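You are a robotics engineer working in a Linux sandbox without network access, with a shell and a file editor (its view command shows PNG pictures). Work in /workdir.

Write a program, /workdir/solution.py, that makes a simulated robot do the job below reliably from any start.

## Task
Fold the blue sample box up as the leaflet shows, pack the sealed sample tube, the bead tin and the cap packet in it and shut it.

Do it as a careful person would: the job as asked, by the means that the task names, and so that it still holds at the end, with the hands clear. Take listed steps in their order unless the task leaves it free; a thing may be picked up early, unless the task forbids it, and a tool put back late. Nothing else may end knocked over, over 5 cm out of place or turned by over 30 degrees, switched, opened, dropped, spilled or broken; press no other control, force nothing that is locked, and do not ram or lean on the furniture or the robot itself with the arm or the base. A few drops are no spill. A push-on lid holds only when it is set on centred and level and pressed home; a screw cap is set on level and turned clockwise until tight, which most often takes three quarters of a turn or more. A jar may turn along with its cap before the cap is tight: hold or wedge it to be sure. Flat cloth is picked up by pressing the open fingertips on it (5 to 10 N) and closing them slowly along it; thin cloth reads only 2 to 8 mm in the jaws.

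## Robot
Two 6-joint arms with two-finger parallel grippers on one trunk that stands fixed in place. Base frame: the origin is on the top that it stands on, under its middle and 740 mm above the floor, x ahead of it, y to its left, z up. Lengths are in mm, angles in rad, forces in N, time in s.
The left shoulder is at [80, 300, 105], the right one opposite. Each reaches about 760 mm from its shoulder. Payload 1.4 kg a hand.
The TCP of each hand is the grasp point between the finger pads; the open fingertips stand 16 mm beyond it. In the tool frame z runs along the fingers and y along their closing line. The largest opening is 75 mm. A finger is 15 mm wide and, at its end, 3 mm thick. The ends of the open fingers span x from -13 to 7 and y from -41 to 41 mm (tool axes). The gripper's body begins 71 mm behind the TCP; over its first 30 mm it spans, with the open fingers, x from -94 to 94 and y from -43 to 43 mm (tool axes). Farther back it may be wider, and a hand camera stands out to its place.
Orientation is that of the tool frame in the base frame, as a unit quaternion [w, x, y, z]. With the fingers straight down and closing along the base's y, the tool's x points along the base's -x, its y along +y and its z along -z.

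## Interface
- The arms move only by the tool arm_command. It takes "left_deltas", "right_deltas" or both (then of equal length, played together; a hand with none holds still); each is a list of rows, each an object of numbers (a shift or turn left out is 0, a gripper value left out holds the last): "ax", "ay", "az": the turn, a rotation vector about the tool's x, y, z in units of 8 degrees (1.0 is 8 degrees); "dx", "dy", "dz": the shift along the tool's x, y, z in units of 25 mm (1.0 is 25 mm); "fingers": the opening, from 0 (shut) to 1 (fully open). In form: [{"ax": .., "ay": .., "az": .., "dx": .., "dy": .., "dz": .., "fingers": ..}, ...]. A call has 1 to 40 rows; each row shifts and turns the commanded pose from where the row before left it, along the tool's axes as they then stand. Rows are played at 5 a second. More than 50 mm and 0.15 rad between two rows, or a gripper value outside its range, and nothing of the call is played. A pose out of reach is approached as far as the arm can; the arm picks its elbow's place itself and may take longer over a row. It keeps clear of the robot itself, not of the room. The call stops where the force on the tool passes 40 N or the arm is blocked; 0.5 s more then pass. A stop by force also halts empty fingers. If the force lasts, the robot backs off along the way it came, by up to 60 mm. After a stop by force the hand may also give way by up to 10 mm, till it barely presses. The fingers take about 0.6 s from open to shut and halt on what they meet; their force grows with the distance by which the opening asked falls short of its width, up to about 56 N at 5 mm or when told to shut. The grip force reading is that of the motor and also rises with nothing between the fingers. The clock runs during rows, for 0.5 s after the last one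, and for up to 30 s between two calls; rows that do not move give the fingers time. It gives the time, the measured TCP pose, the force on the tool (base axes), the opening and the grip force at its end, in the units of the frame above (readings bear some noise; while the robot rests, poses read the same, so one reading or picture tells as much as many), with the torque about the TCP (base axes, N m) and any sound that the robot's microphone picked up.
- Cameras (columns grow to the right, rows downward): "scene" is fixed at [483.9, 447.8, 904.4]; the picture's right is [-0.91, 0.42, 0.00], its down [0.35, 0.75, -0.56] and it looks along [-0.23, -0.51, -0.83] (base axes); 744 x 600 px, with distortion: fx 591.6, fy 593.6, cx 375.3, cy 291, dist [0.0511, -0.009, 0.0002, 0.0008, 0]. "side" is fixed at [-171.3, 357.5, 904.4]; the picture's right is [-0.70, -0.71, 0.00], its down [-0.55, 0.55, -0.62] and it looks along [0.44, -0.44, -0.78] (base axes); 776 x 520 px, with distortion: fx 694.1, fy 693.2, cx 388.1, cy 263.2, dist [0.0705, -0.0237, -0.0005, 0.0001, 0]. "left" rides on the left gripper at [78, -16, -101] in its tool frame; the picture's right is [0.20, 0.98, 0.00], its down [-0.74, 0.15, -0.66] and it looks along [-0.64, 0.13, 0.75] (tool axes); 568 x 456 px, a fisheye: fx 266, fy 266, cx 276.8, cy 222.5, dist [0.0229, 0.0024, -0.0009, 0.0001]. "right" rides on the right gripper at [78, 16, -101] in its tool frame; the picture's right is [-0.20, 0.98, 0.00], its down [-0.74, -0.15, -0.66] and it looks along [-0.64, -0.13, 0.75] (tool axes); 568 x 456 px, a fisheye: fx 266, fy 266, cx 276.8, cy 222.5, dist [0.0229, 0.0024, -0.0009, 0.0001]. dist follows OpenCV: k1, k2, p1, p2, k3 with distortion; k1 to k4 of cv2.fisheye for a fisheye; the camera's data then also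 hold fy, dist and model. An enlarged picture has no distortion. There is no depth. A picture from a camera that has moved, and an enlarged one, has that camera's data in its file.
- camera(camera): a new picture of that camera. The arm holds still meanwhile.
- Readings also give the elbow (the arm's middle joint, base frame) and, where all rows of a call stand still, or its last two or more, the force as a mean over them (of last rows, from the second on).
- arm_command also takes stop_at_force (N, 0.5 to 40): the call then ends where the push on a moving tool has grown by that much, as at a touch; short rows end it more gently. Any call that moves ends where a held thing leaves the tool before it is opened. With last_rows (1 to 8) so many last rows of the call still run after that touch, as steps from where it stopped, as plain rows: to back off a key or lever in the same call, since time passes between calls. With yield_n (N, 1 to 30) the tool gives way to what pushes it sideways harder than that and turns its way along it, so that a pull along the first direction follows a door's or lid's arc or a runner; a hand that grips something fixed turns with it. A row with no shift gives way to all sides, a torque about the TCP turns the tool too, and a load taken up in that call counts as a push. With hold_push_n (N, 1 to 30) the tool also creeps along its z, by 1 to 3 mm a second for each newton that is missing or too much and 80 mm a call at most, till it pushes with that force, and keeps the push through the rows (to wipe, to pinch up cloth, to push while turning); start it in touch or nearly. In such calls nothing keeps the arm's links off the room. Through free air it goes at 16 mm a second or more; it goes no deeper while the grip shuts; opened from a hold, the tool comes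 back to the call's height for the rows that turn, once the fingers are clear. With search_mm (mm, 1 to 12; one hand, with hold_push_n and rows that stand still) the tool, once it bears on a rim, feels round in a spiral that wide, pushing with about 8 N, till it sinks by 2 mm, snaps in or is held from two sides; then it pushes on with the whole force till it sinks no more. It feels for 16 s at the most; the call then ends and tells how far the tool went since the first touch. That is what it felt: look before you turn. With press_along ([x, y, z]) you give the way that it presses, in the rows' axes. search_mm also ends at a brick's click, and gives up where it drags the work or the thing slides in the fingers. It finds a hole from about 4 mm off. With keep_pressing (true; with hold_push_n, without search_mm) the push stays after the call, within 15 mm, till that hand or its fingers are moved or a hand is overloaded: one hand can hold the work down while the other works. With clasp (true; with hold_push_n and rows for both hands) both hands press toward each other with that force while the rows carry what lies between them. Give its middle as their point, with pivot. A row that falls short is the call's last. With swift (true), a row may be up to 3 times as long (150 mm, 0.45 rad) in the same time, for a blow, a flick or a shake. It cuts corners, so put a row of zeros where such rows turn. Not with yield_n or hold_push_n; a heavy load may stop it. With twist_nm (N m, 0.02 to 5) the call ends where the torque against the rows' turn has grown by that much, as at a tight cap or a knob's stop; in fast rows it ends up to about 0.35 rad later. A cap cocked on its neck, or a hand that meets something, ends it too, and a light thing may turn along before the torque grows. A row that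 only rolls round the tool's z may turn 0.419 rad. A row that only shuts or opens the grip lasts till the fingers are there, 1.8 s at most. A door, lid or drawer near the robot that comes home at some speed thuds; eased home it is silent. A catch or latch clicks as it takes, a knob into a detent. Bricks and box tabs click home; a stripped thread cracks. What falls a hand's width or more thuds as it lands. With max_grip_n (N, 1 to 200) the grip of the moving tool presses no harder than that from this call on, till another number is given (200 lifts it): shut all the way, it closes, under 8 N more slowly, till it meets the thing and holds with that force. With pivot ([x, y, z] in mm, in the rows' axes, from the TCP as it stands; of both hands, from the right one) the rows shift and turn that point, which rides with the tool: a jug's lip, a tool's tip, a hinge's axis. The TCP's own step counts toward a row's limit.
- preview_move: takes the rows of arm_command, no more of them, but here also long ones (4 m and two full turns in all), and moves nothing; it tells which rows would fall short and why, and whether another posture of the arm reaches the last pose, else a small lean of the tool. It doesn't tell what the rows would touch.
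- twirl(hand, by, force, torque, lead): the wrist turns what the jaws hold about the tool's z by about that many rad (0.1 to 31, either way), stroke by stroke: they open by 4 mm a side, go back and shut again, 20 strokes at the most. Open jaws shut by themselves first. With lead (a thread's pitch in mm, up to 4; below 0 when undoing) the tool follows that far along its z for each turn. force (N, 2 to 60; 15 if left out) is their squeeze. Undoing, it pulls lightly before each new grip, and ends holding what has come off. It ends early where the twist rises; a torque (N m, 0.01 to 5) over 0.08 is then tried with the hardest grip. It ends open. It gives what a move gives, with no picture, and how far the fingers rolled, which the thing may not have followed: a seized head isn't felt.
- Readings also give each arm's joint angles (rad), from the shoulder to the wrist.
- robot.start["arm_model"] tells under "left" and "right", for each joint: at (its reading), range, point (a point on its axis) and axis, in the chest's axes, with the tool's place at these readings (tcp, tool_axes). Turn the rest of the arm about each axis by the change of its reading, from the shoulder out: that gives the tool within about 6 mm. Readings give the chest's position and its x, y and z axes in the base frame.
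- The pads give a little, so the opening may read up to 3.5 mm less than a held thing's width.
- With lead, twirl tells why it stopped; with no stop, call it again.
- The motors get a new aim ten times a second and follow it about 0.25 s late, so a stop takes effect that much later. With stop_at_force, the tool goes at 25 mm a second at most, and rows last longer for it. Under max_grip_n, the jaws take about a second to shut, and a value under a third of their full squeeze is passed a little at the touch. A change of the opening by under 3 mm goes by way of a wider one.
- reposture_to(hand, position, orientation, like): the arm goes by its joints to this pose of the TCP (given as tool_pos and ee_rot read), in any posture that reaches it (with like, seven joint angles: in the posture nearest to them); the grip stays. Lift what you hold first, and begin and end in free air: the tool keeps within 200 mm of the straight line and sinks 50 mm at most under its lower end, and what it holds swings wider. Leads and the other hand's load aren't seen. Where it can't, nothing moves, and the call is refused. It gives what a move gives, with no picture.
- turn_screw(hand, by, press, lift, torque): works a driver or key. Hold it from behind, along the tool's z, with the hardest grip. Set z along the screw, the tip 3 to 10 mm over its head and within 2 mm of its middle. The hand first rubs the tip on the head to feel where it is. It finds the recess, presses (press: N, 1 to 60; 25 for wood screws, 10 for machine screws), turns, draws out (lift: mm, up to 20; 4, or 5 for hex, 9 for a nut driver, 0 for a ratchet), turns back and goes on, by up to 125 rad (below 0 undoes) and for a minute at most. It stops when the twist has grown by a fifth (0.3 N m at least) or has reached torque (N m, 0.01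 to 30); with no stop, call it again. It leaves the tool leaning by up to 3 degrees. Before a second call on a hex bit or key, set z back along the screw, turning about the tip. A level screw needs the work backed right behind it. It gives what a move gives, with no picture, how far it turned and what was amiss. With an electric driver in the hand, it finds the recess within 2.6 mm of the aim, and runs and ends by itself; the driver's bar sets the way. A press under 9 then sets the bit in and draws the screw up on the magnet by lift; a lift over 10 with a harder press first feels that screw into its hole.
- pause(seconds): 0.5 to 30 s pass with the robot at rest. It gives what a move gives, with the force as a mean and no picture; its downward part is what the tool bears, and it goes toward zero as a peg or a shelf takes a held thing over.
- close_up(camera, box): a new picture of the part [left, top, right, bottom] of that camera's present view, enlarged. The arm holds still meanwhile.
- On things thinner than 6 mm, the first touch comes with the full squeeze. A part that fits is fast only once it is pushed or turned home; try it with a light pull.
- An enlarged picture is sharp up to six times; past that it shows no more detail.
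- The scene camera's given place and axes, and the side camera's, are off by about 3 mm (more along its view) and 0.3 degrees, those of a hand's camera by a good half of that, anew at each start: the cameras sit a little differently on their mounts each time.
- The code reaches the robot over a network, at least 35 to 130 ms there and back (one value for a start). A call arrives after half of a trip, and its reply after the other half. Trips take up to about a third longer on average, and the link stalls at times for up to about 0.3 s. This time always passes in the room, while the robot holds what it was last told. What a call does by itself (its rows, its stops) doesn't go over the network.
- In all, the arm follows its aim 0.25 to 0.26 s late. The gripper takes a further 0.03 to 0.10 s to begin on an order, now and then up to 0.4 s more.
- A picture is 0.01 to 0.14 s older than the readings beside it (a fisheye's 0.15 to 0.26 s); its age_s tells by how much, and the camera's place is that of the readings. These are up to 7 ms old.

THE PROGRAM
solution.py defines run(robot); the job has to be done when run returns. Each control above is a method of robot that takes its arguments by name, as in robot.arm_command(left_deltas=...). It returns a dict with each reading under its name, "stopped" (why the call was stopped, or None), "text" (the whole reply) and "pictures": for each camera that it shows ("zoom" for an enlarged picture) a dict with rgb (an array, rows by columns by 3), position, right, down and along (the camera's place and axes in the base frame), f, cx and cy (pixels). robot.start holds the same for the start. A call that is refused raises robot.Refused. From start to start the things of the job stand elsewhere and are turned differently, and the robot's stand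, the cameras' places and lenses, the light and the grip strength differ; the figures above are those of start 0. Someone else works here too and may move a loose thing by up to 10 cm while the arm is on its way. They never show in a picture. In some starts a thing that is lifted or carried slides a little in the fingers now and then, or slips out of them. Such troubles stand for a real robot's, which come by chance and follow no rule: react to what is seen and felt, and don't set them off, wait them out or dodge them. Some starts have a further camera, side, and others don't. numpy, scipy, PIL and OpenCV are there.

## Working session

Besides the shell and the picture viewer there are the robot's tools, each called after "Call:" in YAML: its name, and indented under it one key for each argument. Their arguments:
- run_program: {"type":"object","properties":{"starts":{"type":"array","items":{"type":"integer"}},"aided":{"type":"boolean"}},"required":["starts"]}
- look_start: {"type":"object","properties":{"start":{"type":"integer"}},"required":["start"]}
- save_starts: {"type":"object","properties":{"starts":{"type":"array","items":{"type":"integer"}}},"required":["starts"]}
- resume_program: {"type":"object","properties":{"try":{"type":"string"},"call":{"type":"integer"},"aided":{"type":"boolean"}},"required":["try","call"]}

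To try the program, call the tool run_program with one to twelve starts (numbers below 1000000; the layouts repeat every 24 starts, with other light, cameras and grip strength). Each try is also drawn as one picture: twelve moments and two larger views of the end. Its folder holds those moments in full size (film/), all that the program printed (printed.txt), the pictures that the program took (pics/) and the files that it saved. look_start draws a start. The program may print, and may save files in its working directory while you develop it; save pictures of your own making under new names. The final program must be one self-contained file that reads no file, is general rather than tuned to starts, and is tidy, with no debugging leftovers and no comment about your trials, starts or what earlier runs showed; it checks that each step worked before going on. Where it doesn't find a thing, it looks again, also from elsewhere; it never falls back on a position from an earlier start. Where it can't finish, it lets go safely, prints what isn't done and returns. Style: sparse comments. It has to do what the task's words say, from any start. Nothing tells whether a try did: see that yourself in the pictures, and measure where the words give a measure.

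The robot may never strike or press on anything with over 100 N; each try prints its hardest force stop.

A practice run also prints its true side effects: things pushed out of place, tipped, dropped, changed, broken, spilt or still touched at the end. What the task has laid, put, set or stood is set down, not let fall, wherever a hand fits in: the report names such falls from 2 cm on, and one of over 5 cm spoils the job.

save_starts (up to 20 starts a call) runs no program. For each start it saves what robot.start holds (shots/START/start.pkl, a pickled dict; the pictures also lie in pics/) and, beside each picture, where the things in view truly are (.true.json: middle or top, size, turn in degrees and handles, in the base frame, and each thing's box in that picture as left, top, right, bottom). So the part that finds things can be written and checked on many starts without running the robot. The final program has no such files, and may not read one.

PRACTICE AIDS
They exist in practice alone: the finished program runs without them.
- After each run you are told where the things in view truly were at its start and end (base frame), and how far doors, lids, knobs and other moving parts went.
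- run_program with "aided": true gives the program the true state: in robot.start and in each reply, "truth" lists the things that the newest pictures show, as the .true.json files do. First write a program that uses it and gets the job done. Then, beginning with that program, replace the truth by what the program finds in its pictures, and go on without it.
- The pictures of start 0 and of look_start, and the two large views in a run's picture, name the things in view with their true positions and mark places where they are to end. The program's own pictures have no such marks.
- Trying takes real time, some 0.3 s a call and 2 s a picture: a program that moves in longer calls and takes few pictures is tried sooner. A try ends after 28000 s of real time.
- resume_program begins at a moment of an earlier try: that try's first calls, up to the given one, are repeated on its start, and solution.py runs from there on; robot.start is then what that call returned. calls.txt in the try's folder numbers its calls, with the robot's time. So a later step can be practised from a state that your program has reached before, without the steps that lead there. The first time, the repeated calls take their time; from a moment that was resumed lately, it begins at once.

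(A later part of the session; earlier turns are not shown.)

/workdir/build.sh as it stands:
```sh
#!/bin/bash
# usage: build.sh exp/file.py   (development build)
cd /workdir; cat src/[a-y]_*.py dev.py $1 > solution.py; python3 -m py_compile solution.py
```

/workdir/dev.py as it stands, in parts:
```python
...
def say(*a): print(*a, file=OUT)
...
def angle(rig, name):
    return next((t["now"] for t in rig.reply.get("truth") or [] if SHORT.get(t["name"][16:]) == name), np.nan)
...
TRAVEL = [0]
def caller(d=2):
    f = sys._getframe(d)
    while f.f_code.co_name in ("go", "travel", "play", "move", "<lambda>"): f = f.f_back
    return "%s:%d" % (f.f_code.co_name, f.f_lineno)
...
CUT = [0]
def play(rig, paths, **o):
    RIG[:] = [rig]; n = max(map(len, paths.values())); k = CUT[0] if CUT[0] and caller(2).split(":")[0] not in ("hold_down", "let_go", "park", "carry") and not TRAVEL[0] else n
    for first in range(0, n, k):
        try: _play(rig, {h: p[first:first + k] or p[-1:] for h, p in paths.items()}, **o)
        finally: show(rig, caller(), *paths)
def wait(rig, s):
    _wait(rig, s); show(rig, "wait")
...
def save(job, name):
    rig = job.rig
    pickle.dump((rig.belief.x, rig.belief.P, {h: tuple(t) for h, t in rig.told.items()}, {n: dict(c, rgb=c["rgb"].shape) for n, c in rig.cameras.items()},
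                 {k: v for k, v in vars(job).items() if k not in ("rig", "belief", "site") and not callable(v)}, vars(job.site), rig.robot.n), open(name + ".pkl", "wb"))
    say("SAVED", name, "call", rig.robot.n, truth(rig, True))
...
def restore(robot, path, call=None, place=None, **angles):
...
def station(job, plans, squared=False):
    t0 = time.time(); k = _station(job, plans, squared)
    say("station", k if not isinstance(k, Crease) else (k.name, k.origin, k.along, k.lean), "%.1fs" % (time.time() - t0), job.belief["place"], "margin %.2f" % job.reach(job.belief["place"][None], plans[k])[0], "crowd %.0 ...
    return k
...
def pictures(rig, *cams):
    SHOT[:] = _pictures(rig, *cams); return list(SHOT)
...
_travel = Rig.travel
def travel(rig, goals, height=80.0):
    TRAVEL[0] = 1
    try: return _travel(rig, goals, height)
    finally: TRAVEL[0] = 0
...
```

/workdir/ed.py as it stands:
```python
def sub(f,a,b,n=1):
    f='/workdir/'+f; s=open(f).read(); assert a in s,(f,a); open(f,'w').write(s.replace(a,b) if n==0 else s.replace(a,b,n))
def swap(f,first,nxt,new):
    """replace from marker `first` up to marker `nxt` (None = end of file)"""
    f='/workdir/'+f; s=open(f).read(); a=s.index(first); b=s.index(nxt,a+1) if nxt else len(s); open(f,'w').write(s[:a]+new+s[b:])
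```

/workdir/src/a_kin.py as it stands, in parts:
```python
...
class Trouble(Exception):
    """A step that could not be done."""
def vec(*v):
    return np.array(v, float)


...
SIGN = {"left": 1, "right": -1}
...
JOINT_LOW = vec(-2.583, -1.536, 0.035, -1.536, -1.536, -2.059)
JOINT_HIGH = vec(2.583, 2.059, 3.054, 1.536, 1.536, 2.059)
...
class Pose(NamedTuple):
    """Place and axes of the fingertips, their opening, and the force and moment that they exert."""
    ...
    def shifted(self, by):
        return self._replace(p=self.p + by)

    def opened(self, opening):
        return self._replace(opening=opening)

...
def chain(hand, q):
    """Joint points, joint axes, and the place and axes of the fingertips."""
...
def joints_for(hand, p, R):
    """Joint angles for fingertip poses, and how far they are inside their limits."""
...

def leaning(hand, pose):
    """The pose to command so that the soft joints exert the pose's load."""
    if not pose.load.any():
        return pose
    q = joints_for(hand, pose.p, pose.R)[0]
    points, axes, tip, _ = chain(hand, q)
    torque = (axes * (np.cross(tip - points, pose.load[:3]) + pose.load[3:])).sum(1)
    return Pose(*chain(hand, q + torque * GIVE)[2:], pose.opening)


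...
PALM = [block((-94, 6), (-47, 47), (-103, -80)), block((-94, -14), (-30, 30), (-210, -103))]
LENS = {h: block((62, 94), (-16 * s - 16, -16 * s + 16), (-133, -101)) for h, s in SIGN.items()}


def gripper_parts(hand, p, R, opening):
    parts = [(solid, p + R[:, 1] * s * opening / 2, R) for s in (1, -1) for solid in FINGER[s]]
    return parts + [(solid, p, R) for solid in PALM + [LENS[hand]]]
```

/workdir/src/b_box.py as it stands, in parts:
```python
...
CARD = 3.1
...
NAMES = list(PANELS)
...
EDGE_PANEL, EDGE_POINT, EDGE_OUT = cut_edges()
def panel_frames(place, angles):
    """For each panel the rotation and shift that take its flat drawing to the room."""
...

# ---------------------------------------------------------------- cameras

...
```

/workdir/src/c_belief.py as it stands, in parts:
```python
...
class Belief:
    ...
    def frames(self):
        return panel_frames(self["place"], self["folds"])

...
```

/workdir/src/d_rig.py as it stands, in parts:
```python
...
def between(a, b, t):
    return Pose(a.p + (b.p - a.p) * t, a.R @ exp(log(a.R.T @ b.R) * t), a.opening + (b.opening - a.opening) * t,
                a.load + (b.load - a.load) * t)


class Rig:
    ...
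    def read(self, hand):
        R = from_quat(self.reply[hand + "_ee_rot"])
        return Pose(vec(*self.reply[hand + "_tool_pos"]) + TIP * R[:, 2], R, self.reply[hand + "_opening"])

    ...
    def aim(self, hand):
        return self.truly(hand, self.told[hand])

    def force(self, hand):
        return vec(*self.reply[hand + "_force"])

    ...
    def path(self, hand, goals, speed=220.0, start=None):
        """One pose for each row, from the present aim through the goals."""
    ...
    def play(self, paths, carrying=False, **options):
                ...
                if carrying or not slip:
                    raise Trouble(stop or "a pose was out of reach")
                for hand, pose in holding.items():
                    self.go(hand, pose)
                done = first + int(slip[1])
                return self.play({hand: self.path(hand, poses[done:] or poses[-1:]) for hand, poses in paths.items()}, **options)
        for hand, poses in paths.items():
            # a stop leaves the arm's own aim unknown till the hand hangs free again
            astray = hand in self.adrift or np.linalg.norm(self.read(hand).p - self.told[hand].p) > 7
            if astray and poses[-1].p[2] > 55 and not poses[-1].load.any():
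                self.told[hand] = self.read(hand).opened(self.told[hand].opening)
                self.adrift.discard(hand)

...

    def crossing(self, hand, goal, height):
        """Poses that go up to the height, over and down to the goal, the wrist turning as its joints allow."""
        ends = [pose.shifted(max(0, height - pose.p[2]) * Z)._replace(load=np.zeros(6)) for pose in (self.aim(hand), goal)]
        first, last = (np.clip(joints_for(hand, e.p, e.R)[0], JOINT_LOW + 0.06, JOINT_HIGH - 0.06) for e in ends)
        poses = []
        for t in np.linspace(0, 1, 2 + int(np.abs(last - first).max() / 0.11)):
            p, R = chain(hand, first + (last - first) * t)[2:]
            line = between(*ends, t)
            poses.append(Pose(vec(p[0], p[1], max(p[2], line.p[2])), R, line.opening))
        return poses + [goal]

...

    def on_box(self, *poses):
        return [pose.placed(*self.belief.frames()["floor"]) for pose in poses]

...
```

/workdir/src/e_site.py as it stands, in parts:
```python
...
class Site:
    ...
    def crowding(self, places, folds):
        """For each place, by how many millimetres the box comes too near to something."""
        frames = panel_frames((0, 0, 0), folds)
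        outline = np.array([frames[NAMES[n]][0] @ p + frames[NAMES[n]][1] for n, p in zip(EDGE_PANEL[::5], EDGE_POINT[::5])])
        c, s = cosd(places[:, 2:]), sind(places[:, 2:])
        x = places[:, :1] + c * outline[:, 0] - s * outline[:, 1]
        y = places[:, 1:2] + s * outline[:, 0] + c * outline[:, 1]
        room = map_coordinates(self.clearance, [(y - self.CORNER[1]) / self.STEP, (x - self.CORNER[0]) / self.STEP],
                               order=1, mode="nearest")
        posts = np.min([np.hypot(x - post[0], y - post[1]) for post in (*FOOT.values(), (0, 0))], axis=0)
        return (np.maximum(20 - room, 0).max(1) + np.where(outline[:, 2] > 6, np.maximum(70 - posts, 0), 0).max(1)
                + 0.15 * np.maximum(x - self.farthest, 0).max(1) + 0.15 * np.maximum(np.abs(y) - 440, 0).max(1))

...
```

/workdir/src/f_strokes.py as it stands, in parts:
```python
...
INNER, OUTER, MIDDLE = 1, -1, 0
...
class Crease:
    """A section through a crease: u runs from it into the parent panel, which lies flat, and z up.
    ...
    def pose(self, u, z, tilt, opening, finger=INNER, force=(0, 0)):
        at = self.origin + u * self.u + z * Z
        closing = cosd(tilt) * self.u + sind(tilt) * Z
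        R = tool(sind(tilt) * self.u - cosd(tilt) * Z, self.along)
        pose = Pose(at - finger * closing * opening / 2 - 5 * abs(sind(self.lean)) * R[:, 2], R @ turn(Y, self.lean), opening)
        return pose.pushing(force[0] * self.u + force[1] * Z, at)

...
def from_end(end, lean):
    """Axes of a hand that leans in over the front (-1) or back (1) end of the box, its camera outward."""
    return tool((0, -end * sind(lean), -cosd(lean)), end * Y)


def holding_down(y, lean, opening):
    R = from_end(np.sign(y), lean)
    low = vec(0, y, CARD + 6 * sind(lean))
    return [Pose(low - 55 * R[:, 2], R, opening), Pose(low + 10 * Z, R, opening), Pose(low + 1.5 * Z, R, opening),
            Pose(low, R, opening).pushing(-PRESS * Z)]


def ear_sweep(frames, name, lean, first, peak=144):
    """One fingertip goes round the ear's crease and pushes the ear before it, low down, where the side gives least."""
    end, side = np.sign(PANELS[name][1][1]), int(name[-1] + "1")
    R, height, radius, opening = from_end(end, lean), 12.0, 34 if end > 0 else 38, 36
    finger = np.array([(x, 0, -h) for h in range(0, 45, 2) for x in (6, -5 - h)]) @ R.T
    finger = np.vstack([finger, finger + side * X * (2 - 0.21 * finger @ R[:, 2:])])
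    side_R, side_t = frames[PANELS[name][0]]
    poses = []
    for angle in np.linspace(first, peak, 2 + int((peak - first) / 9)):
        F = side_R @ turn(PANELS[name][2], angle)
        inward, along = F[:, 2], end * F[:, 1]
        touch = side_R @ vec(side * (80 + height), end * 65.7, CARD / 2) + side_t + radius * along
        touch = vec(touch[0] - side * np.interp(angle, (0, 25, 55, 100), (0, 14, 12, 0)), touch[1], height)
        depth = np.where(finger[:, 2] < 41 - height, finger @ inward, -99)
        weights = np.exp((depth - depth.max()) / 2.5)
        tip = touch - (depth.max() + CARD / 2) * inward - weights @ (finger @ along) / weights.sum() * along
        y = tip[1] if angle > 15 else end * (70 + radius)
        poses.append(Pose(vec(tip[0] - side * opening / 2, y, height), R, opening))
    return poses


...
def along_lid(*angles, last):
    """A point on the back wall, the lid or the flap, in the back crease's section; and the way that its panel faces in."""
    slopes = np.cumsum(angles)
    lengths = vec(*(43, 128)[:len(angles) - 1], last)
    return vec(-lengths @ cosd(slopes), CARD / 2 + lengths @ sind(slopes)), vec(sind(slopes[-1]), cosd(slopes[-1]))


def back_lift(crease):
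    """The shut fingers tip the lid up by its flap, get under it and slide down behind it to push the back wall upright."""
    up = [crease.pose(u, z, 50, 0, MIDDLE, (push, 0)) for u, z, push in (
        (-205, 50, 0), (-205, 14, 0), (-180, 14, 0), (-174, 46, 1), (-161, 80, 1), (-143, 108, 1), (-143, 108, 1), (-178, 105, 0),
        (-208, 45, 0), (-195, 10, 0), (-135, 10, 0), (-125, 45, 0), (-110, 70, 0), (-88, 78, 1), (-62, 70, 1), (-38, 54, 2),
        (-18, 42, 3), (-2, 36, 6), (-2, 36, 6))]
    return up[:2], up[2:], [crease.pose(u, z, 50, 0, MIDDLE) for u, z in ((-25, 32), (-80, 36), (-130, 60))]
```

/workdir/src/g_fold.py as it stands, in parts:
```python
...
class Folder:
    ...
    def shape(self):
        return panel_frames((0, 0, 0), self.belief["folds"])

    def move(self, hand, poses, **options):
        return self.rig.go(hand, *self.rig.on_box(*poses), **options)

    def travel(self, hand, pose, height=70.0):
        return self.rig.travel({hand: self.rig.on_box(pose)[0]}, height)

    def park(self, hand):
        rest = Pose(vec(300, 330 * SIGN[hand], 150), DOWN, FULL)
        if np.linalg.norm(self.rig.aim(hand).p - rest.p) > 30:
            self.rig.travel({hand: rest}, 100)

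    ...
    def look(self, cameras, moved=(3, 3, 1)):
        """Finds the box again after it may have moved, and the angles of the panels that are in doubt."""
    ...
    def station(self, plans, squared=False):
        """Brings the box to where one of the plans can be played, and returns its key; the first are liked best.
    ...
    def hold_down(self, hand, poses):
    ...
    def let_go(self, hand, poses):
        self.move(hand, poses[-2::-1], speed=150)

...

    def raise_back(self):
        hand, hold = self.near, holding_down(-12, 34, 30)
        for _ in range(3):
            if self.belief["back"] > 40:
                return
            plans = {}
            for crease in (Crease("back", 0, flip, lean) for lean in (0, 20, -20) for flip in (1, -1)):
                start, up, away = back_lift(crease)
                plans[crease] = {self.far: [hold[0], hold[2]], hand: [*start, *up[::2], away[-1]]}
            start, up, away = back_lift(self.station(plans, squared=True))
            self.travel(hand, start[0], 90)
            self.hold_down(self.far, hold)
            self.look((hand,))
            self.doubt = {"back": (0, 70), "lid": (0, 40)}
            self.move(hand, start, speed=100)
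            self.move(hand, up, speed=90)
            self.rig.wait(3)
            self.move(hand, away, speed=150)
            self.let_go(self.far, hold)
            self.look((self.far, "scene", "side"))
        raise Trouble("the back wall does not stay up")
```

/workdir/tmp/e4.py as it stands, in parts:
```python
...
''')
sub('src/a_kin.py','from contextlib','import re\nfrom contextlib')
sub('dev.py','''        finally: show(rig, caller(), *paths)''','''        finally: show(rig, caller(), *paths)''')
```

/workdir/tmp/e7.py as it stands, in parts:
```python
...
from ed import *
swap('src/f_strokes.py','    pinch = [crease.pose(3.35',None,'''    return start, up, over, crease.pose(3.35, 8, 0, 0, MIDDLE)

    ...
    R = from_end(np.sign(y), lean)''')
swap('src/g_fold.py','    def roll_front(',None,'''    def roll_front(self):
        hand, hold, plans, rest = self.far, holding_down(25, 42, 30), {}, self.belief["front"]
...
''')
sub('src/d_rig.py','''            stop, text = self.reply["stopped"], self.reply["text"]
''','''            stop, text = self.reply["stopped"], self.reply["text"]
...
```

```bash
cd /workdir && python3 - <<'E'
from ed import *
swap('src/f_strokes.py','def back_lift',None,'''def back_lift(crease, flap):
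    """The fingers tip the lid up by its flap, then go in under it and push the back wall upright."""
    def held(angle):
        return crease.pose(*along_lid(0.8 * angle, 0.3 * angle, flap, last=12)[0], 90 - flap - angle, 0, MIDDLE)

    def beside(pose):
        return [pose.opened(30), pose.shifted(-45 * pose.R[:, 2]).opened(30)]

    tip = beside(held(0))[::-1] + [held(a) for a in (0, 0, 0, 0, 12, 24, 36) + (38,) * 10 + (22,)] + beside(held(22))
    push = [crease.pose(u, z, 50, 0, MIDDLE, (force, 0)) for u, z, force in (
        (-215, 90, 0), (-215, 40, 0), (-195, 12, 0), (-140, 12, 0), (-122, 36, 0), (-95, 42, 1), (-55, 26, 1), (-30, 21, 2),
        (-19, 28, 3), (-10, 33, 4), (-2, 34, 7), (-2, 34, 7))]
    return tip, push, [crease.pose(u, z, 50, 0, MIDDLE) for u, z in ((-25, 26), (-80, 30), (-130, 60))]


def lid_push(crease, back, lid):
    """The upper finger pushes the lid over till the lower one lands on the back wall; then the hand rolls about that one."""
    def behind(back, lid, gap, force):
        at, inward = along_lid(back, lid, last=52)
        return crease.pose(*at - (gap + CARD / 2) * inward, 52, 58, INNER, force * inward)

    start = behind(back - 10, lid, 15, 0)
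    return [start, behind(back, lid, 0, 0), behind((back + 90) / 2, lid + 4, 0, 1.5), behind(90, max(lid + 8, 26), 0, 3),
            behind(90, 45, 0, 3)]


def lid_hold(crease, lid, force):
    """One finger backs the wall while the other holds the lid at the given angle."""
    return crease.pose(-CARD / 2, 34, np.interp(lid, (45, 70, 90), (54, 31, 13)), 58, OUTER, (force, -2.5))


def at_front(crease, gap, z, opening, force=(0, 0)):
    """The lower finger at the front wall; opened by 32 mm, the upper one then holds the flap just inside the wall."""
    return crease.pose(-CARD / 2 - gap, z, 65, opening, OUTER, force)
''')
swap('src/g_fold.py','    def raise_back',None,'''    def raise_back(self):
        hand, hold = self.near, holding_down(-5, 42, 30)
        for _ in range(3):
            if self.belief["back"] > 40:
                return
            plans = {}
            for crease in (Crease("back", 0, flip, lean) for lean in (0, 20, -20) for flip in (1, -1)):
                tip, push, away = back_lift(crease, self.belief["flap"])
                plans[crease] = {self.far: [hold[0], hold[2]], hand: [*tip[::4], *push[::2], away[-1]]}
            tip, push, away = back_lift(self.station(plans, squared=True), self.belief["flap"])
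            self.travel(hand, tip[0], 90)
            self.hold_down(self.far, hold)
            self.look((hand,))
            self.doubt = {"back": (0, 70), "lid": (0, 40)}
            self.move(hand, tip, speed=110)
            self.move(hand, push, speed=110)
            self.rig.wait(3)
            self.move(hand, away, speed=150)
            self.let_go(self.far, hold)
            self.look((self.far, "scene", "side"))
        raise Trouble("the back wall does not stay up")

    def both(self, *stages, speed=60):
        return self.rig.together({hand: self.rig.on_box(*poses) for hand, poses in zip((self.near, self.far), zip(*stages))}, speed)

    def shut(self):
        near, far, angles, plans = self.near, self.far, (self.belief["back"], self.belief["lid"]), {}
        for back in (Crease("back", 0, flip, lean) for lean in (0, 20, -20) for flip in (1, -1)):
            for front in (Crease("front", 0, flip, lean) for lean in (0, 20, -20) for flip in (1, -1)):
                plans[back, front] = {near: [*lid_push(back, *angles)[::2], lid_hold(back, 80, 0)],
                                      far: [at_front(front, 40, 70, 32), at_front(front, 0, 24, 32)]}
        back, front = self.station(plans, squared=True)
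        start, *push = lid_push(back, *angles)
        self.travel(near, start.shifted(-60 * back.u + 20 * Z), 200)
        self.travel(far, at_front(front, 35, 55, 0), 90)
        self.look((far,))
        self.both((start, at_front(front, 12, 35, 0)), speed=120)
        self.both(*[(pose, at_front(front, 0, 35, 0, (force, 0))) for pose, force in zip(push, (0, 1.5, 3, 3))],
                  (lid_hold(back, 55, 4), at_front(front, 0, 35, 0, (4, 0))), (lid_hold(back, 69, 4), at_front(front, 0, 35, 0, (4, 0))))
        self.both((lid_hold(back, 69, 0), at_front(front, 1, 35, 0)))
        self.move(far, [at_front(front, 45, 35, 0), at_front(front, 45, 58, 32), at_front(front, 22, 58, 32)], speed=120)
        self.both((lid_hold(back, 69, 0), at_front(front, 14, 50, 32)), (lid_hold(back, 70, 3), at_front(front, 7, 40, 32, (3, 0))),
                  (lid_hold(back, 71, 12), at_front(front, 0, 37, 32, (12, 0))), (lid_hold(back, 71, 12), at_front(front, 0, 37, 32, (12, 0))),
                  (lid_hold(back, 80, 12), at_front(front, 0, 22, 32, (12, -5))), speed=30)
        self.both((lid_hold(back, 82, 0), at_front(front, 2, 22, 32)))
        self.move(far, [at_front(front, 25, 30, 32), at_front(front, 25, 85, 0), front.pose(22, 80, 40, 0, MIDDLE)], speed=120)
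        self.both((lid_hold(back, 82, 0), front.pose(22, 62, 40, 0, MIDDLE)), (lid_hold(back, 82, 0), front.pose(22, 47, 40, 0, MIDDLE, (0, -6))),
                  (lid_hold(back, 80, 5), front.pose(22, 46, 40, 0, MIDDLE, (0, -14))), speed=40)
        self.rig.wait(3)
        self.both((lid_hold(back, 70, 0).shifted(-4 * back.u), front.pose(22, 46, 40, 0, MIDDLE, (0, -14))))
        self.move(near, [lid_hold(back, 70, 0).shifted(-40 * back.u + 40 * Z)], speed=120)
        self.move(far, [front.pose(22, 50, 40, 0, MIDDLE), front.pose(0, 110, 40, 0, MIDDLE)], speed=80)
''')
sub('src/d_rig.py','''    def crossing(self''','''    def together(self, goals, speed):
        """Both hands go through their goals in step."""
        paths = {hand: [self.aim(hand)] for hand in goals}
        for stage in zip(*goals.values()):
            count = max(len(self.path(hand, [goal], speed, paths[hand][-1])) for hand, goal in zip(goals, stage))
            for hand, goal in zip(goals, stage):
                paths[hand] += [between(paths[hand][-1], goal, (k + 1) / count) for k in range(count)]
        return self.play({hand: poses[1:] for hand, poses in paths.items()})

    def crossing(self''')
sub('src/f_strokes.py','def ear_sweep(frames, name, lean, first, peak=144):','def ear_sweep(frames, name, lean, first):')
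sub('src/f_strokes.py','''    R, height, radius, opening = from_end(end, lean), 12.0, 34 if end > 0 else 38, 36
''','''    R, height, opening = from_end(end, lean), 12.0, 36
    radius, peak = (34, 165) if end > 0 else (38, 144)
''')
sub('dev.py','"move", "<lambda>")','"move", "both", "together", "<lambda>")')
sub('src/d_rig.py','''            astray = hand in self.adrift or np.linalg.norm(self.read(hand).p - self.told[hand].p) > 7
''','''            astray = hand in self.adrift or np.linalg.norm(self.read(hand).p - self.told[hand].p) > 7 and np.linalg.norm(self.force(hand)) < 4
''')
E
cat > exp/r5.py <<'E'
TRIES = 6
def run(robot):
    job = restore(robot, "053_start13/raise_flap")
    hand, hold = job.near, holding_down(-5, 42, 30)
    job.travel(hand, holding_down(100, 36, 36)[0].shifted(25 * Z))
    job.hold_down(job.far, hold) if 0 else None
    job.travel(job.far, holding_down(-40, 25, 30)[0]); job.hold_down(job.far, holding_down(-40, 25, 30))
    for name in ("hind+", "hind-"):
        poses = ear_sweep(job.shape(), name, 36, 60)
        job.move(hand, [poses[0].shifted(48 * Z)])
        job.look((hand,), (2, 2, 1))
        job.move(hand, poses, speed=100); job.rig.wait(3)
        job.move(hand, poses[::-2] + [poses[0].shifted(48 * Z)], speed=120)
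    job.let_go(job.far, holding_down(-40, 25, 30))
    save(job, "ears2")
    CUT[0] = 6
    job.raise_back(); save(job, "raise_back")
    CUT[0] = 4
    job.shut(); save(job, "shut")
    job.rig.wait(5)
    job.rig.pictures("scene", "left", "right")
E
./build.sh exp/r5.py
```

```text
(no output)
```

Call:
resume_program:
  try: "053_start13"
  call: 315
  aided: true

```text
start 13: the program crashed; ended at 577 s after 7 calls; force stops 1, the hardest at 52 N; side effects: sample box roll is still touched; picture: runs/058_start13/film.png
truly, at the start (base frame, mm): blue sample box middle [197.0, -170.0, 2.0], turned 104.0 degrees; sealed sample tube middle [194.0, 58.0, 21.0], turned -166.0 degrees; blue sample box inside top [195.0, -171.0, 3.0], turned 104.0 degrees; bead tin middle [213.0, 160.0, 18.0], turned -166.0 degrees; cap packet middle [131.0, 140.0, 18.0], turned -162.0 degrees; blue sample box left front ear middle [312.0, -248.0, 2.0], turned to -0.0 degrees (shut 90.0, open 0.0); blue sample box inner wall middle [333.0, -137.0, 2.0], turned to 0.0 degrees (shut 90.0, open 0.0); blue sample box left side middle [222.0, -270.0, 2.0], turned to 0.0 degrees (shut 90.0, open 0.0); blue sample box wall top middle [309.0, -142.0, 2.0], turned to -0.0 degrees (shut 90.0, open 0.0); blue sample box front wall middle [285.0, -148.0, 2.0], turned to -0.0 degrees (shut 90.0, open 0.0); blue sample box left back ear middle [134.0, -292.0, 2.0], turned to 0.0 degrees (shut 90.0, open 0.0); blue sample box right front ear middle [262.0, -48.0, 2.0], turned to -0.0 degrees (shut 90.0, open 0.0); sample board middle [182.0, 106.0, 7.0], turned -166.0 degrees; blue sample box back wall middle [109.0, -192.0, 2.0], turned to -0.0 degrees (shut 90.0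, open 0.0); blue sample box right side middle [172.0, -70.0, 2.0], turned to 0.0 degrees (shut 90.0, open 0.0); green wiping cloth middle [242.0, -618.0, 19.0], its own corners [[267.0, -687.0, 1.0], [330.0, -607.0, 19.0], [292.0, -580.0, 19.0], [179.0, -700.0, 1.0]], 28% lying open
truly, at the end (base frame, mm): blue sample box middle [318.0, -142.0, 2.0], turned -175.0 degrees; sealed sample tube middle [194.0, 58.0, 21.0], turned -166.0 degrees; blue sample box inside top [318.0, -143.0, 3.0], turned -175.0 degrees; bead tin middle [213.0, 160.0, 18.0], turned -166.0 degrees; cap packet middle [131.0, 140.0, 18.0], turned -162.0 degrees; blue sample box wall top middle [312.0, -77.0, 44.0], turned to 93.8 degrees (shut 90.0, open 0.0); blue sample box front wall middle [312.0, -73.0, 23.0], turned to 90.6 degrees (shut 90.0, open 0.0); blue sample box inner wall middle [312.0, -80.0, 23.0], turned to 85.5 degrees (shut 90.0, open 0.0); blue sample box right front ear middle [258.0, -82.0, 23.0], turned to 90.1 degrees (shut 90.0, open 0.0); blue sample box left front ear middle [366.0, -71.0, 23.0], turned to 90.1 degrees (shut 90.0, open 0.0); blue sample box back wall middle [327.0, -232.0, 2.0], turned to -0.0 degrees (shut 90.0, open 0.0); blue sample box lid middle [335.0, -317.0, 2.0], turned to 0.0 degrees (shut 90.0, open 0.0); blue sample box right back ear middle [267.0, -217.0, 23.0], turned to 79.5 degrees (shut 90.0, open 0.0); blue sample box left back ear middle [382.0, -207.0, 23.0], turned to 77.5 degrees (shut 90.0, open 0.0); blue sample box right side middle [237.0, -150.0, 23.0], turned to 89.7 degrees (shut 90.0, open 0.0); blue sample box left side middle [399.0, -134.0, 23.0], turned to 89.7 degrees (shut 90.0, open 0.0)
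truly, parts that move: blue sample box left front ear turns from 90 (shut) to 0 (open) degrees: -0 at the start, -0 to 90.3 on the way, 90.1 at the end; blue sample box inner wall turns from 90 (shut) to 0 (open) degrees: 0 at the start, 0 to 96.2 on the way, 85.5 at the end; blue sample box left side turns from 90 (shut) to 0 (open) degrees: 0 at the start, 0 to 89.7 on the way, 89.7 at the end; blue sample box wall top turns from 90 (shut) to 0 (open) degrees: -0 at the start, -0 to 93.8 on the way, 93.8 at the end; blue sample box front wall turns from 90 (shut) to 0 (open) degrees: -0 at the start, -0 to 90.8 on the way, 90.6 at the end; blue sample box left back ear turns from 90 (shut) to 0 (open) degrees: 0 at the start, 0 to 77.5 on the way, 77.5 at the end; blue sample box right front ear turns from 90 (shut) to 0 (open) degrees: -0 at the start, -0 to 90.1 on the way, 90.1 at the end; blue sample box back wall turns from 90 (shut) to 0 (open) degrees: -0 at the start, -0 to -0 on the way, -0 at the end
Traceback (most recent call last):
  File "solution.py", line 1526, in run
    job.travel(job.far, holding_down(-40, 25, 30)[0]); job.hold_down(job.far, holding_down(-40, 25, 30))
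                                                       ~~~~~~~~~~~~~^^^^^^^^^^^^^^^^^^^^^^^^^^^^^^^^^^^^
  File "solution.py", line 1261, in hold_down
    self.move(hand, poses[2:], speed=60)
    ~~~~~~~~~^^^^^^^^^^^^^^^^^^^^^^^^^^^
  File "solution.py", line 1011, in move
    return self.rig.go(hand, *self.rig.on_box(*poses), **options)
           ~~~~~~~~~~~^^^^^^^^^^^^^^^^^^^^^^^^^^^^^^^^^^^^^^^^^^^
  File "solution.py", line 693, in go
    return self.play({hand: self.path(hand, goals, speed)}, **options)
           ~~~~~~~~~^^^^^^^^^^^^^^^^^^^^^^^^^^^^^^^^^^^^^^^^^^^^^^^^^^
  File "solution.py", line 1443, in play
    try: _play(rig, {h: p[first:first + k] or p[-1:] for h, p in paths.items()}, **o)
         ~~~~~^^^^^^^^^^^^^^^^^^^^^^^^^^^^^^^^^^^^^^^^^^^^^^^^^^^^^^^^^^^^^^^^^^^^^^^
  File "solution.py", line 680, in play
    raise Trouble(stop or "a pose was out of reach")
<run_path>.Trouble: stopped in row 2 (left hand): the force on the tool passed its limit at 52 N (the readings are from after the stop); the commanded pose is now the measured one
```

```bash
cd /workdir && cat > q.sh <<'E'
#!/bin/bash
# compact log: q.sh [lines] [run]
cd /workdir; d=${2:-$(ls -d runs/* | tail -1)}; echo $d
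sed -E 's/^[0-9.]+ //; s/ r\[[^]]*\]//g; s/\.[0-9]?([] ])/\1/g; s/\[ /[/g; s/ z[012] t0//; s/ g0//g; s/\(the readings are from after the stop\)//' $d/out.txt | tail -${1:-60} | cut -c1-${3:-190}; grep -A30 Traceback $d/printed.txt | tail -1 | cut -c1-200; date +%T
E
chmod +x q.sh; ./q.sh 90
```

```text
runs/058_start13
#317 run:1524 |r [-1 133 74] d[-1 1 -1] F[-1 0 0] o35 rim=83 inner=96  
#318 run:1526 |l [1 -64 56] d[1 -0 1] F[0 1 1] o29 front=89 fore-=90  
#319 hold_down:1258 |l [2 -64 56] d[2 -1 0] F[0 1 0] o29  
   seen ['left'] [126 101] [315 -125  184]  0.1s
#321 hold_down:1260 |l [2 -41 37] d[2 -1 21] F[1 -12 37] o29 box 318 -142 -175 rim=94 inner=86  
#322 hold_down:1261 |l [0 -39 47] d[0 0 0] F[0 -4 15] o29  ['stopped in row 2 (left hand): the force on the tool passed its limit at 52 N ; the commanded pose is now the mea']
<run_path>.Trouble: stopped in row 2 (left hand): the force on the tool passed its limit at 52 N (the readings are from after the stop); the commanded pose is now the measured one
20:07:56
```

```bash
cd /workdir && python3 - <<'E'
from ed import *
sub('exp/r5.py','''    job.hold_down(job.far, hold) if 0 else None
    job.travel(job.far, holding_down(-40, 25, 30)[0]); job.hold_down(job.far, holding_down(-40, 25, 30))
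''','''    hold = [p.shifted(42 * Z) for p in holding_down(-64, 25, 30)]
    job.hold_down(job.far, hold)
''')
sub('exp/r5.py','job.let_go(job.far, holding_down(-40, 25, 30))','job.let_go(job.far, hold)')
E
./build.sh exp/r5.py
```

```text
(no output)
```

Call:
resume_program:
  try: "053_start13"
  call: 315
  aided: true

```text
start 13: the program crashed; ended at 658 s after 49 calls; force stops 0; side effects: none; picture: runs/059_start13/film.png
truly, at the start (base frame, mm): blue sample box middle [197.0, -170.0, 2.0], turned 104.0 degrees; sealed sample tube middle [194.0, 58.0, 21.0], turned -166.0 degrees; blue sample box inside top [195.0, -171.0, 3.0], turned 104.0 degrees; bead tin middle [213.0, 160.0, 18.0], turned -166.0 degrees; cap packet middle [131.0, 140.0, 18.0], turned -162.0 degrees; blue sample box left front ear middle [312.0, -248.0, 2.0], turned to -0.0 degrees (shut 90.0, open 0.0); blue sample box inner wall middle [333.0, -137.0, 2.0], turned to 0.0 degrees (shut 90.0, open 0.0); blue sample box left side middle [222.0, -270.0, 2.0], turned to 0.0 degrees (shut 90.0, open 0.0); blue sample box wall top middle [309.0, -142.0, 2.0], turned to -0.0 degrees (shut 90.0, open 0.0); blue sample box front wall middle [285.0, -148.0, 2.0], turned to -0.0 degrees (shut 90.0, open 0.0); blue sample box left back ear middle [134.0, -292.0, 2.0], turned to 0.0 degrees (shut 90.0, open 0.0); blue sample box right front ear middle [262.0, -48.0, 2.0], turned to -0.0 degrees (shut 90.0, open 0.0); sample board middle [182.0, 106.0, 7.0], turned -166.0 degrees; blue sample box back wall middle [109.0, -192.0, 2.0], turned to -0.0 degrees (shut 90.0, open 0.0); blue sample box right side middle [172.0, -70.0, 2.0], turned to 0.0 degrees (shut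 90.0, open 0.0); green wiping cloth middle [242.0, -618.0, 19.0], its own corners [[267.0, -687.0, 1.0], [330.0, -607.0, 19.0], [292.0, -580.0, 19.0], [179.0, -700.0, 1.0]], 28% lying open
truly, at the end (base frame, mm): blue sample box middle [312.0, -103.0, 2.0], turned -180.0 degrees; sealed sample tube middle [194.0, 58.0, 21.0], turned -166.0 degrees; blue sample box inside top [312.0, -104.0, 3.0], turned -180.0 degrees; bead tin middle [213.0, 160.0, 18.0], turned -166.0 degrees; cap packet middle [131.0, 140.0, 18.0], turned -162.0 degrees; blue sample box wall top middle [311.0, -36.0, 45.0], turned to 84.4 degrees (shut 90.0, open 0.0); blue sample box inner wall middle [311.0, -40.0, 24.0], turned to 94.6 degrees (shut 90.0, open 0.0); blue sample box front wall middle [311.0, -33.0, 23.0], turned to 89.3 degrees (shut 90.0, open 0.0); blue sample box right front ear middle [257.0, -37.0, 23.0], turned to 89.5 degrees (shut 90.0, open 0.0); blue sample box left front ear middle [366.0, -36.0, 24.0], turned to 89.5 degrees (shut 90.0, open 0.0); blue sample box right side middle [230.0, -103.0, 23.0], turned to 89.4 degrees (shut 90.0, open 0.0); blue sample box lid flap middle [312.0, -248.0, 161.0], turned to 55.0 degrees (shut 90.0, open 0.0); blue sample box left side middle [393.0, -102.0, 23.0], turned to 88.8 degrees (shut 90.0, open 0.0); blue sample box right back ear middle [254.0, -167.0, 23.0], turned to 92.6 degrees (shut 90.0, open 0.0); blue sample box left back ear middle [369.0, -166.0, 23.0], turned to 94.0 degrees (shut 90.0, open 0.0); blue sample box back wall middle [312.0, -188.0, 16.0], turned to 41.2 degrees (shut 90.0, open 0.0)
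truly, parts that move: blue sample box left front ear turns from 90 (shut) to 0 (open) degrees: -0 at the start, -0 to 90.9 on the way, 89.5 at the end; blue sample box inner wall turns from 90 (shut) to 0 (open) degrees: 0 at the start, 0 to 96.2 on the way, 94.6 at the end; blue sample box left side turns from 90 (shut) to 0 (open) degrees: 0 at the start, 0 to 88.9 on the way, 88.8 at the end; blue sample box wall top turns from 90 (shut) to 0 (open) degrees: -0 at the start, -0 to 84.4 on the way, 84.4 at the end; blue sample box front wall turns from 90 (shut) to 0 (open) degrees: -0 at the start, -0 to 90.6 on the way, 89.3 at the end; blue sample box left back ear turns from 90 (shut) to 0 (open) degrees: 0 at the start, 0 to 163.1 on the way, 94 at the end; blue sample box right front ear turns from 90 (shut) to 0 (open) degrees: -0 at the start, -0 to 90.1 on the way, 89.5 at the end; blue sample box back wall turns from 90 (shut) to 0 (open) degrees: -0 at the start, -0 to 87.4 on the way, 41.2 at the end
Traceback (most recent call last):
  File "solution.py", line 1538, in run
    job.shut(); save(job, "shut")
    ~~~~~~~~^^
  File "solution.py", line 1383, in shut
    self.travel(near, start.shifted(-60 * back.u + 20 * Z), 200)
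    ~~~~~~~~~~~^^^^^^^^^^^^^^^^^^^^^^^^^^^^^^^^^^^^^^^^^^^^^^^^^
  File "solution.py", line 1014, in travel
    return self.rig.travel({hand: self.rig.on_box(pose)[0]}, height)
           ~~~~~~~~~~~~~~~^^^^^^^^^^^^^^^^^^^^^^^^^^^^^^^^^^^^^^^^^^
  File "solution.py", line 1517, in travel
    try: return _travel(rig, goals, height)
                ~~~~~~~^^^^^^^^^^^^^^^^^^^^
  File "solution.py", line 716, in travel
    return self.play({hand: self.path(hand, self.crossing(hand, goal, height)) for hand, goal in goals.items()})
           ~~~~~~~~~^^^^^^^^^^^^^^^^^^^^^^^^^^^^^^^^^^^^^^^^^^^^^^^^^^^^^^^^^^^^^^^^^^^^^^^^^^^^^^^^^^^^^^^^^^^^
  File "solution.py", line 1443, in play
    try: _play(rig, {h: p[first:first + k] or p[-1:] for h, p in paths.items()}, **o)
         ~~~~~^^^^^^^^^^^^^^^^^^^^^^^^^^^^^^^^^^^^^^^^^^^^^^^^^^^^^^^^^^^^^^^^^^^^^^^
  File "solution.py", line 680, in play
    raise Trouble(stop or "a pose was out of reach")
<run_path>.Trouble: a pose was out of reach
```

```bash
cd /workdir && ./q.sh 90
```

```text
runs/059_start13
#317 run:1524 |r [-1 133 74] d[-1 1 -1] F[-1 0 0] o35 rim=83 inner=96  
#318 hold_down:1258 |l [-0 -86 98] d[-0 0 0] F[1 0 0] o30 front=89 fore-=90  
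   seen ['left'] [167 131] [315 -124   184]  0.0s
#320 hold_down:1260 |l [-0 -64 59] d[-0 -0 1] F[1 -1 0] o30  
#321 hold_down:1261 |l [3 -72 36] d[3 -8 -11] F[1 -3 25] o30  
#322 run:1529 |r [23 92 57] d[-0 0 -2] F[-1 0 0] o35  
   seen ['right'] [219 149] [316 -123  184]  0.1s
#324 run:1531 |r [44 33 10] d[-0 0 -1] F[-2 1 0] o35 hind+=160 fore+=90  
#325 wait  
#326 run:1532 |r [24 92 58] d[0 0 -1] F[0 0 0] o35 hind+=93  
#327 run:1529 |r [-23 93 58] d[0 0 -1] F[1 -1 0] o35  
   seen ['right'] [240 139] [317 -124  184]  !hind+ 81(93) 0.1s
#329 run:1531 |r [-43 36 9] d[1 2 -2] F[1 1 1] o35 box 313 -124 -175 hind-=163  
#330 wait box 314 -124 -175  
#331 run:1532 |r [-23 92 59] d[0 0 -0] F[-2 1 1] o35 hind-=94  
#332 let_go:1267 |l [1 -88 98] d[1 -1 0] F[-1 0 -1] o30 box 314 -125 -175 rim=84 inner=95  
SAVED ears2 call 332 box 314 -125 -175 hind-=94 rim=84 front=89 inner=95 hind+=93 fore+=90 wing-=87 fore-=90 side-=89 
#333 park:1019 |l [-16 -455 149] d[1 -0 -0] F[-1 0 0] o74  
#334 carry:1190 |r [81 -13 61] d[0 -1 -0] F[0 0 0] o48  
   seen ['right'] [131  63] [316 -122  184]  !hind+ 81(93) !hind- 80(94) 0.1s
#336 carry:1192 |r [81 -12 20] d[0 -0 -1] F[-1 -1 0] o2 g59 box 314 -126 -176  
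#337 carry:1196 |r [81 -42 66 ] d[-2 0 -1] F[1 1 -1] o47 box 311 -101 180  
   seen ['right', 'scene'] [382 213] [313  -102  180 ]  !rim 82(84) !hind+ 81(93) !hind- 80(94) 0.2s
station ('back', array([0., 69.,  0]), array([1., 0., 0]), -20) 30.3s [313  -102  180 ] margin 0.08 crowd 0
#340 raise_back:1360 |r [15 270 50] d[0 -0 2] F[0 0 1] o29  
#341 hold_down:1258 |l [1 -41 48] d[1 0 0] F[0 1 1] o29  
   seen ['left'] [163 135] [314 -103  180]  !rim 82(84) !hind+ 81(93) !hind- 80(94) 0.0s
#343 hold_down:1260 |l [2 -6 19] d[2 -1 2 ] F[0 0 0] o29  
#344 hold_down:1261 |l [6 -13 -4] d[6 -8 -11] F[4 -9 32] o29 box 311 -101 180  
#345 hold_down:1264 |l [4 -10 1 ] d[4 -5 -6] F[3 -6 23] o29 box 311 -101 180  
   seen ['right'] [187  94] [309 -104   180]  !rim 82(84) !hind+ 81(93) !hind- 80(94) 0.1s
#347 raise_back:1364 |r [2 245 15] d[2 -1 2] F[0 0 2] o2 g59  
#348 raise_back:1364 |r [2 225 85] d[2 -0 -0] F[2 -1 -1] o2 g59 box 310 -102 180 flap=53 lid=11 back=15  
#349 raise_back:1364 |r [2 200 120] d[2 1 -1] F[0 1 0] o2 g59 box 310 -103 179 lid=13 back=27  
#350 raise_back:1364 |r [2 200 120] d[2 1 -1] F[-1 0 -1] o2 g59  
#351 raise_back:1364 |r [11 235 107] d[1 0 -0] F[-1 0 0] o29 box 311 -104 180 flap=55 back=8 lid=-0  
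#352 raise_back:1364 |r [16 237 120] d[1 -0 -1] F[-1 -1 -1] o29  
#353 raise_back:1365 |r [0 285 89] d[0 0 -1] F[1 -1 -1] o0 g45  
#354 raise_back:1365 |r [1 247 11] d[1 0 -1] F[-1 1 0] o0 g45  
#355 raise_back:1365 |r [0 166 42] d[0 1 -0] F[-1 4 0] o0 g45 lid=13 flap=57 back=28  
#356 raise_back:1365 |r [-2 84 28] d[-2 3 -5] F[-2 5 0] o0 g45 box 312 -101 -180 back=58 lid=25  
#357 raise_back:1365 |r [1 69 35] d[1 -2 0] F[0 3 0] o0 g45 back=86  
#358 wait  
#359 raise_back:1367 |r [2 199 59] d[2 -0 -1] F[1 -2 -1] o0 g45 back=41 flap=55  
#360 let_go:1267 |l [2 -41 47] d[2 0 -0] F[-2 2 -1] o29 box 312 -103 -180  
   seen ['left', 'scene', 'side'] [452 172] [313 -102  180 ]  !rim 82(84) !lid 20(24) !hind+ 81(93) !hind- 80(94) 0.2s
   scan back 0..70 -> 46 score 65 true nan
   scan lid 0..40 -> 30 score 42 true 24.3
   seen ['left', 'scene', 'side'] [363 204] [313 -103  180]  !rim 82(84) !lid 30(24) !hind+ 81(93) !hind- 80(94) 0.3s
SAVED raise_back call 363 box 312 -103 -180 rim=84 inner=95 front=89 fore-=90 lid=24 side+=89 side-=89 flap=55 wing+=88 hind+=93 wing-=87 hind-=94 
station (<<run_path>.Crease object at 0x7f53aed6ef10>, <<run_path>.Crease object at 0x7f53adfaa050>) 0.1s [313 -103  180] margin 0.31 crowd 0
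#364 shut:1383 |r [-27 222 197] d[0 0 0] F[1 -2 -1] o14  ['right hand out of reach, approached as far as the arm can: row 5 (row 5: joint 4 at its end (1 is at the shoulder); short by 13 mm 
<run_path>.Trouble: a pose was out of reach
20:12:41
```

```bash
cd /workdir && python3 - <<'E'
from ed import *
swap('src/d_rig.py','    def crossing','    def on_box','''    def crossing(self, hand, goal, height, extra=0.0):
        """Poses that go up, over whatever of the box is in the way and down, the wrist turning as its joints allow."""
        ends = [feasible(hand, pose.shifted((max(0, height - pose.p[2]) + extra) * Z)) for pose in (self.aim(hand), goal)]
        first, last = (joints_for(hand, end.p, end.R)[0] for end in ends)
        poses = []
        for t in np.linspace(0, 1, 2 + int(np.abs(last - first).max() / 0.11)):
            p, R = chain(hand, first + (last - first) * t)[2:]
            line = between(*ends, t)
            poses.append(feasible(hand, Pose(vec(p[0], p[1], max(p[2], line.p[2])), R, line.opening)))
        card = card_points(self.belief.frames())[::2]
        points = np.vstack([pose.p + UNDERSIDE @ pose.R.T for pose in poses])[:, None]
        lack = np.where(np.linalg.norm(points[..., :2] - card[:, :2], axis=2) < 24, card[:, 2] + 15 - points[..., 2], 0).max()
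        return self.crossing(hand, goal, height, lack) if lack > 3 and not extra else poses + [goal]

    def travel(self, hand, goal, height=70.0, **options):
        return self.play({hand: self.path(hand, self.crossing(hand, goal, height))}, **options)

''')
sub('src/a_kin.py','''def leaning(hand, pose):''','''def feasible(hand, pose):
    """The same place without a load, the axes turned as far as the joints' limits demand."""
    R = pose.R
    for _ in range(4):
        R = chain(hand, np.clip(joints_for(hand, pose.p, R)[0], JOINT_LOW + 0.08, JOINT_HIGH - 0.08))[3]
    return Pose(pose.p, R, pose.opening)


def leaning(hand, pose):''')
sub('src/a_kin.py','''def gripper_parts''','''UNDERSIDE = np.array([(x, y, max(x, -66)) for x in (0, -30, -60, -94) for y in (-40, 0, 40)] + [(78, 0, -101)], float)


def gripper_parts''')
sub('src/a_kin.py','''for h, s in SIGN.items()}


UNDERSIDE''','''for h, s in SIGN.items()}
UNDERSIDE''')
sub('src/b_box.py','''# ---------------------------------------------------------------- cameras''','''def card_points(frames):
    R, t = (np.array(column)[EDGE_PANEL] for column in zip(*(frames[n] for n in NAMES)))
    return np.einsum("nij,nj->ni", R, EDGE_POINT) + t


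# ---------------------------------------------------------------- cameras''')
sub('src/e_site.py','''        frames = panel_frames((0, 0, 0), folds)
        outline = np.array([frames[NAMES[n]][0] @ p + frames[NAMES[n]][1] for n, p in zip(EDGE_PANEL[::5], EDGE_POINT[::5])])
''','''        outline = card_points(panel_frames((0, 0, 0), folds))[::5]
''')
sub('src/g_fold.py','self.rig.travel({hand: self.rig.on_box(pose)[0]}, height)','self.rig.travel(hand, self.rig.on_box(pose)[0], height)')
sub('src/g_fold.py','self.rig.travel({hand: rest}, 100)','self.rig.travel(hand, rest, 100)')
sub('src/g_fold.py','self.travel(near, start.shifted(-60 * back.u + 20 * Z), 200)','self.travel(near, start.shifted(-70 * back.u))')
sub('src/g_fold.py','plans[back, front] = {near: [*lid_push(back, *angles)[::2], lid_hold(back, 80, 0)],','''start, *push = lid_push(back, *angles)
                plans[back, front] = {near: [start.shifted(-70 * back.u), *push[::3], lid_hold(back, 80, 0)],''')
sub('dev.py','''def travel(rig, goals, height=80.0):
    TRAVEL[0] = 1
    try: return _travel(rig, goals, height)''','''def travel(rig, *a, **k):
    TRAVEL[0] = 1
    try: return _travel(rig, *a, **k)''')
sub('dev.py','say("station", k if not isinstance(k, Crease) else (k.name, k.origin, k.along, k.lean)','say("station", [(c.name, c.along[0] + c.along[1], c.lean) if isinstance(c, Crease) else c for c in (k if isinstance(k, tuple) else [k])]')
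sub('src/f_strokes.py','(0, 0, 0, 0, 12, 24, 36) + (38,) * 10 + (22,)] + beside(held(22))','(0, 0, 0, 0, 14, 28, 40) + (44,) * 12 + (24,)] + beside(held(24))')
sub('src/f_strokes.py','(-195, 12, 0), (-140, 12, 0)','(-195, 9, 0), (-140, 10, 0)')
E
cat > exp/r6.py <<'E'
def run(robot):
    job = restore(robot, "059_start13/raise_back", hindP=93, hindM=94)
    CUT[0] = 4
    job.shut(); save(job, "shut")
    job.rig.wait(5)
    job.rig.pictures("scene", "left", "right")
E
./build.sh exp/r6.py
```

```text
(no output)
```

Call:
resume_program:
  try: "059_start13"
  call: 363
  aided: true

```text
start 13: the program ran to its end; ended at 700 s after 29 calls; force stops 0; side effects: sample box flap is still touched; picture: runs/060_start13/film.png
truly, at the start (base frame, mm): blue sample box middle [197.0, -170.0, 2.0], turned 104.0 degrees; sealed sample tube middle [194.0, 58.0, 21.0], turned -166.0 degrees; blue sample box inside top [195.0, -171.0, 3.0], turned 104.0 degrees; bead tin middle [213.0, 160.0, 18.0], turned -166.0 degrees; cap packet middle [131.0, 140.0, 18.0], turned -162.0 degrees; blue sample box left front ear middle [312.0, -248.0, 2.0], turned to -0.0 degrees (shut 90.0, open 0.0); blue sample box inner wall middle [333.0, -137.0, 2.0], turned to 0.0 degrees (shut 90.0, open 0.0); blue sample box left side middle [222.0, -270.0, 2.0], turned to 0.0 degrees (shut 90.0, open 0.0); blue sample box wall top middle [309.0, -142.0, 2.0], turned to -0.0 degrees (shut 90.0, open 0.0); blue sample box front wall middle [285.0, -148.0, 2.0], turned to -0.0 degrees (shut 90.0, open 0.0); blue sample box left back ear middle [134.0, -292.0, 2.0], turned to 0.0 degrees (shut 90.0, open 0.0); blue sample box right front ear middle [262.0, -48.0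, 2.0], turned to -0.0 degrees (shut 90.0, open 0.0); sample board middle [182.0, 106.0, 7.0], turned -166.0 degrees; blue sample box back wall middle [109.0, -192.0, 2.0], turned to -0.0 degrees (shut 90.0, open 0.0); blue sample box right side middle [172.0, -70.0, 2.0], turned to 0.0 degrees (shut 90.0, open 0.0); green wiping cloth middle [242.0, -618.0, 19.0], its own corners [[267.0, -687.0, 1.0], [330.0, -607.0, 19.0], [292.0, -580.0, 19.0], [179.0, -700.0, 1.0]], 28% lying open
truly, at the end (base frame, mm): blue sample box middle [313.0, -79.0, 2.0], turned -180.0 degrees; sealed sample tube middle [194.0, 58.0, 21.0], turned -166.0 degrees; blue sample box inside top [313.0, -81.0, 3.0], turned -180.0 degrees; bead tin middle [213.0, 160.0, 18.0], turned -166.0 degrees; cap packet middle [131.0, 140.0, 18.0], turned -162.0 degrees; blue sample box lid flap middle [313.0, -29.0, 119.0], turned to -5.6 degrees (shut 90.0, open 0.0); blue sample box lid middle [313.0, -98.0, 76.0], turned to 67.2 degrees (shut 90.0, open 0.0); blue sample box wall top middle [313.0, -13.0, 44.0], turned to 93.9 degrees (shut 90.0, open 0.0); blue sample box back wall middle [313.0, -151.0, 23.0], turned to 82.6 degrees (shut 90.0, open 0.0); blue sample box inner wall middle [313.0, -17.0, 23.0], turned to 85.2 degrees (shut 90.0, open 0.0); blue sample box front wall middle [313.0, -10.0, 23.0], turned to 89.3 degrees (shut 90.0, open 0.0); blue sample box right lid wing middle [235.0, -88.0, 64.0], turned to 87.4 degrees (shut 90.0, open 0.0); blue sample box left lid wing middle [391.0, -88.0, 64.0], turned to 87.4 degrees (shut 90.0, open 0.0); blue sample box right back ear middle [256.0, -146.0, 23.0], turned to 89.0 degrees (shut 90.0, open 0.0); blue sample box right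 front ear middle [258.0, -14.0, 23.0], turned to 89.5 degrees (shut 90.0, open 0.0); blue sample box left back ear middle [371.0, -145.0, 23.0], turned to 89.0 degrees (shut 90.0, open 0.0)
truly, parts that move: blue sample box left front ear turns from 90 (shut) to 0 (open) degrees: -0 at the start, -0 to 91 on the way, 89.5 at the end; blue sample box inner wall turns from 90 (shut) to 0 (open) degrees: 0 at the start, 0 to 96.2 on the way, 85.2 at the end; blue sample box left side turns from 90 (shut) to 0 (open) degrees: 0 at the start, 0 to 89.5 on the way, 89.5 at the end; blue sample box wall top turns from 90 (shut) to 0 (open) degrees: -0 at the start, -0 to 93.9 on the way, 93.9 at the end; blue sample box front wall turns from 90 (shut) to 0 (open) degrees: -0 at the start, -0 to 90.7 on the way, 89.3 at the end; blue sample box left back ear turns from 90 (shut) to 0 (open) degrees: 0 at the start, 0 to 163.1 on the way, 89 at the end; blue sample box right front ear turns from 90 (shut) to 0 (open) degrees: -0 at the start, -0 to 91 on the way, 89.5 at the end; blue sample box back wall turns from 90 (shut) to 0 (open) degrees: -0 at the start, -0 to 91.1 on the way, 82.6 at the end
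```

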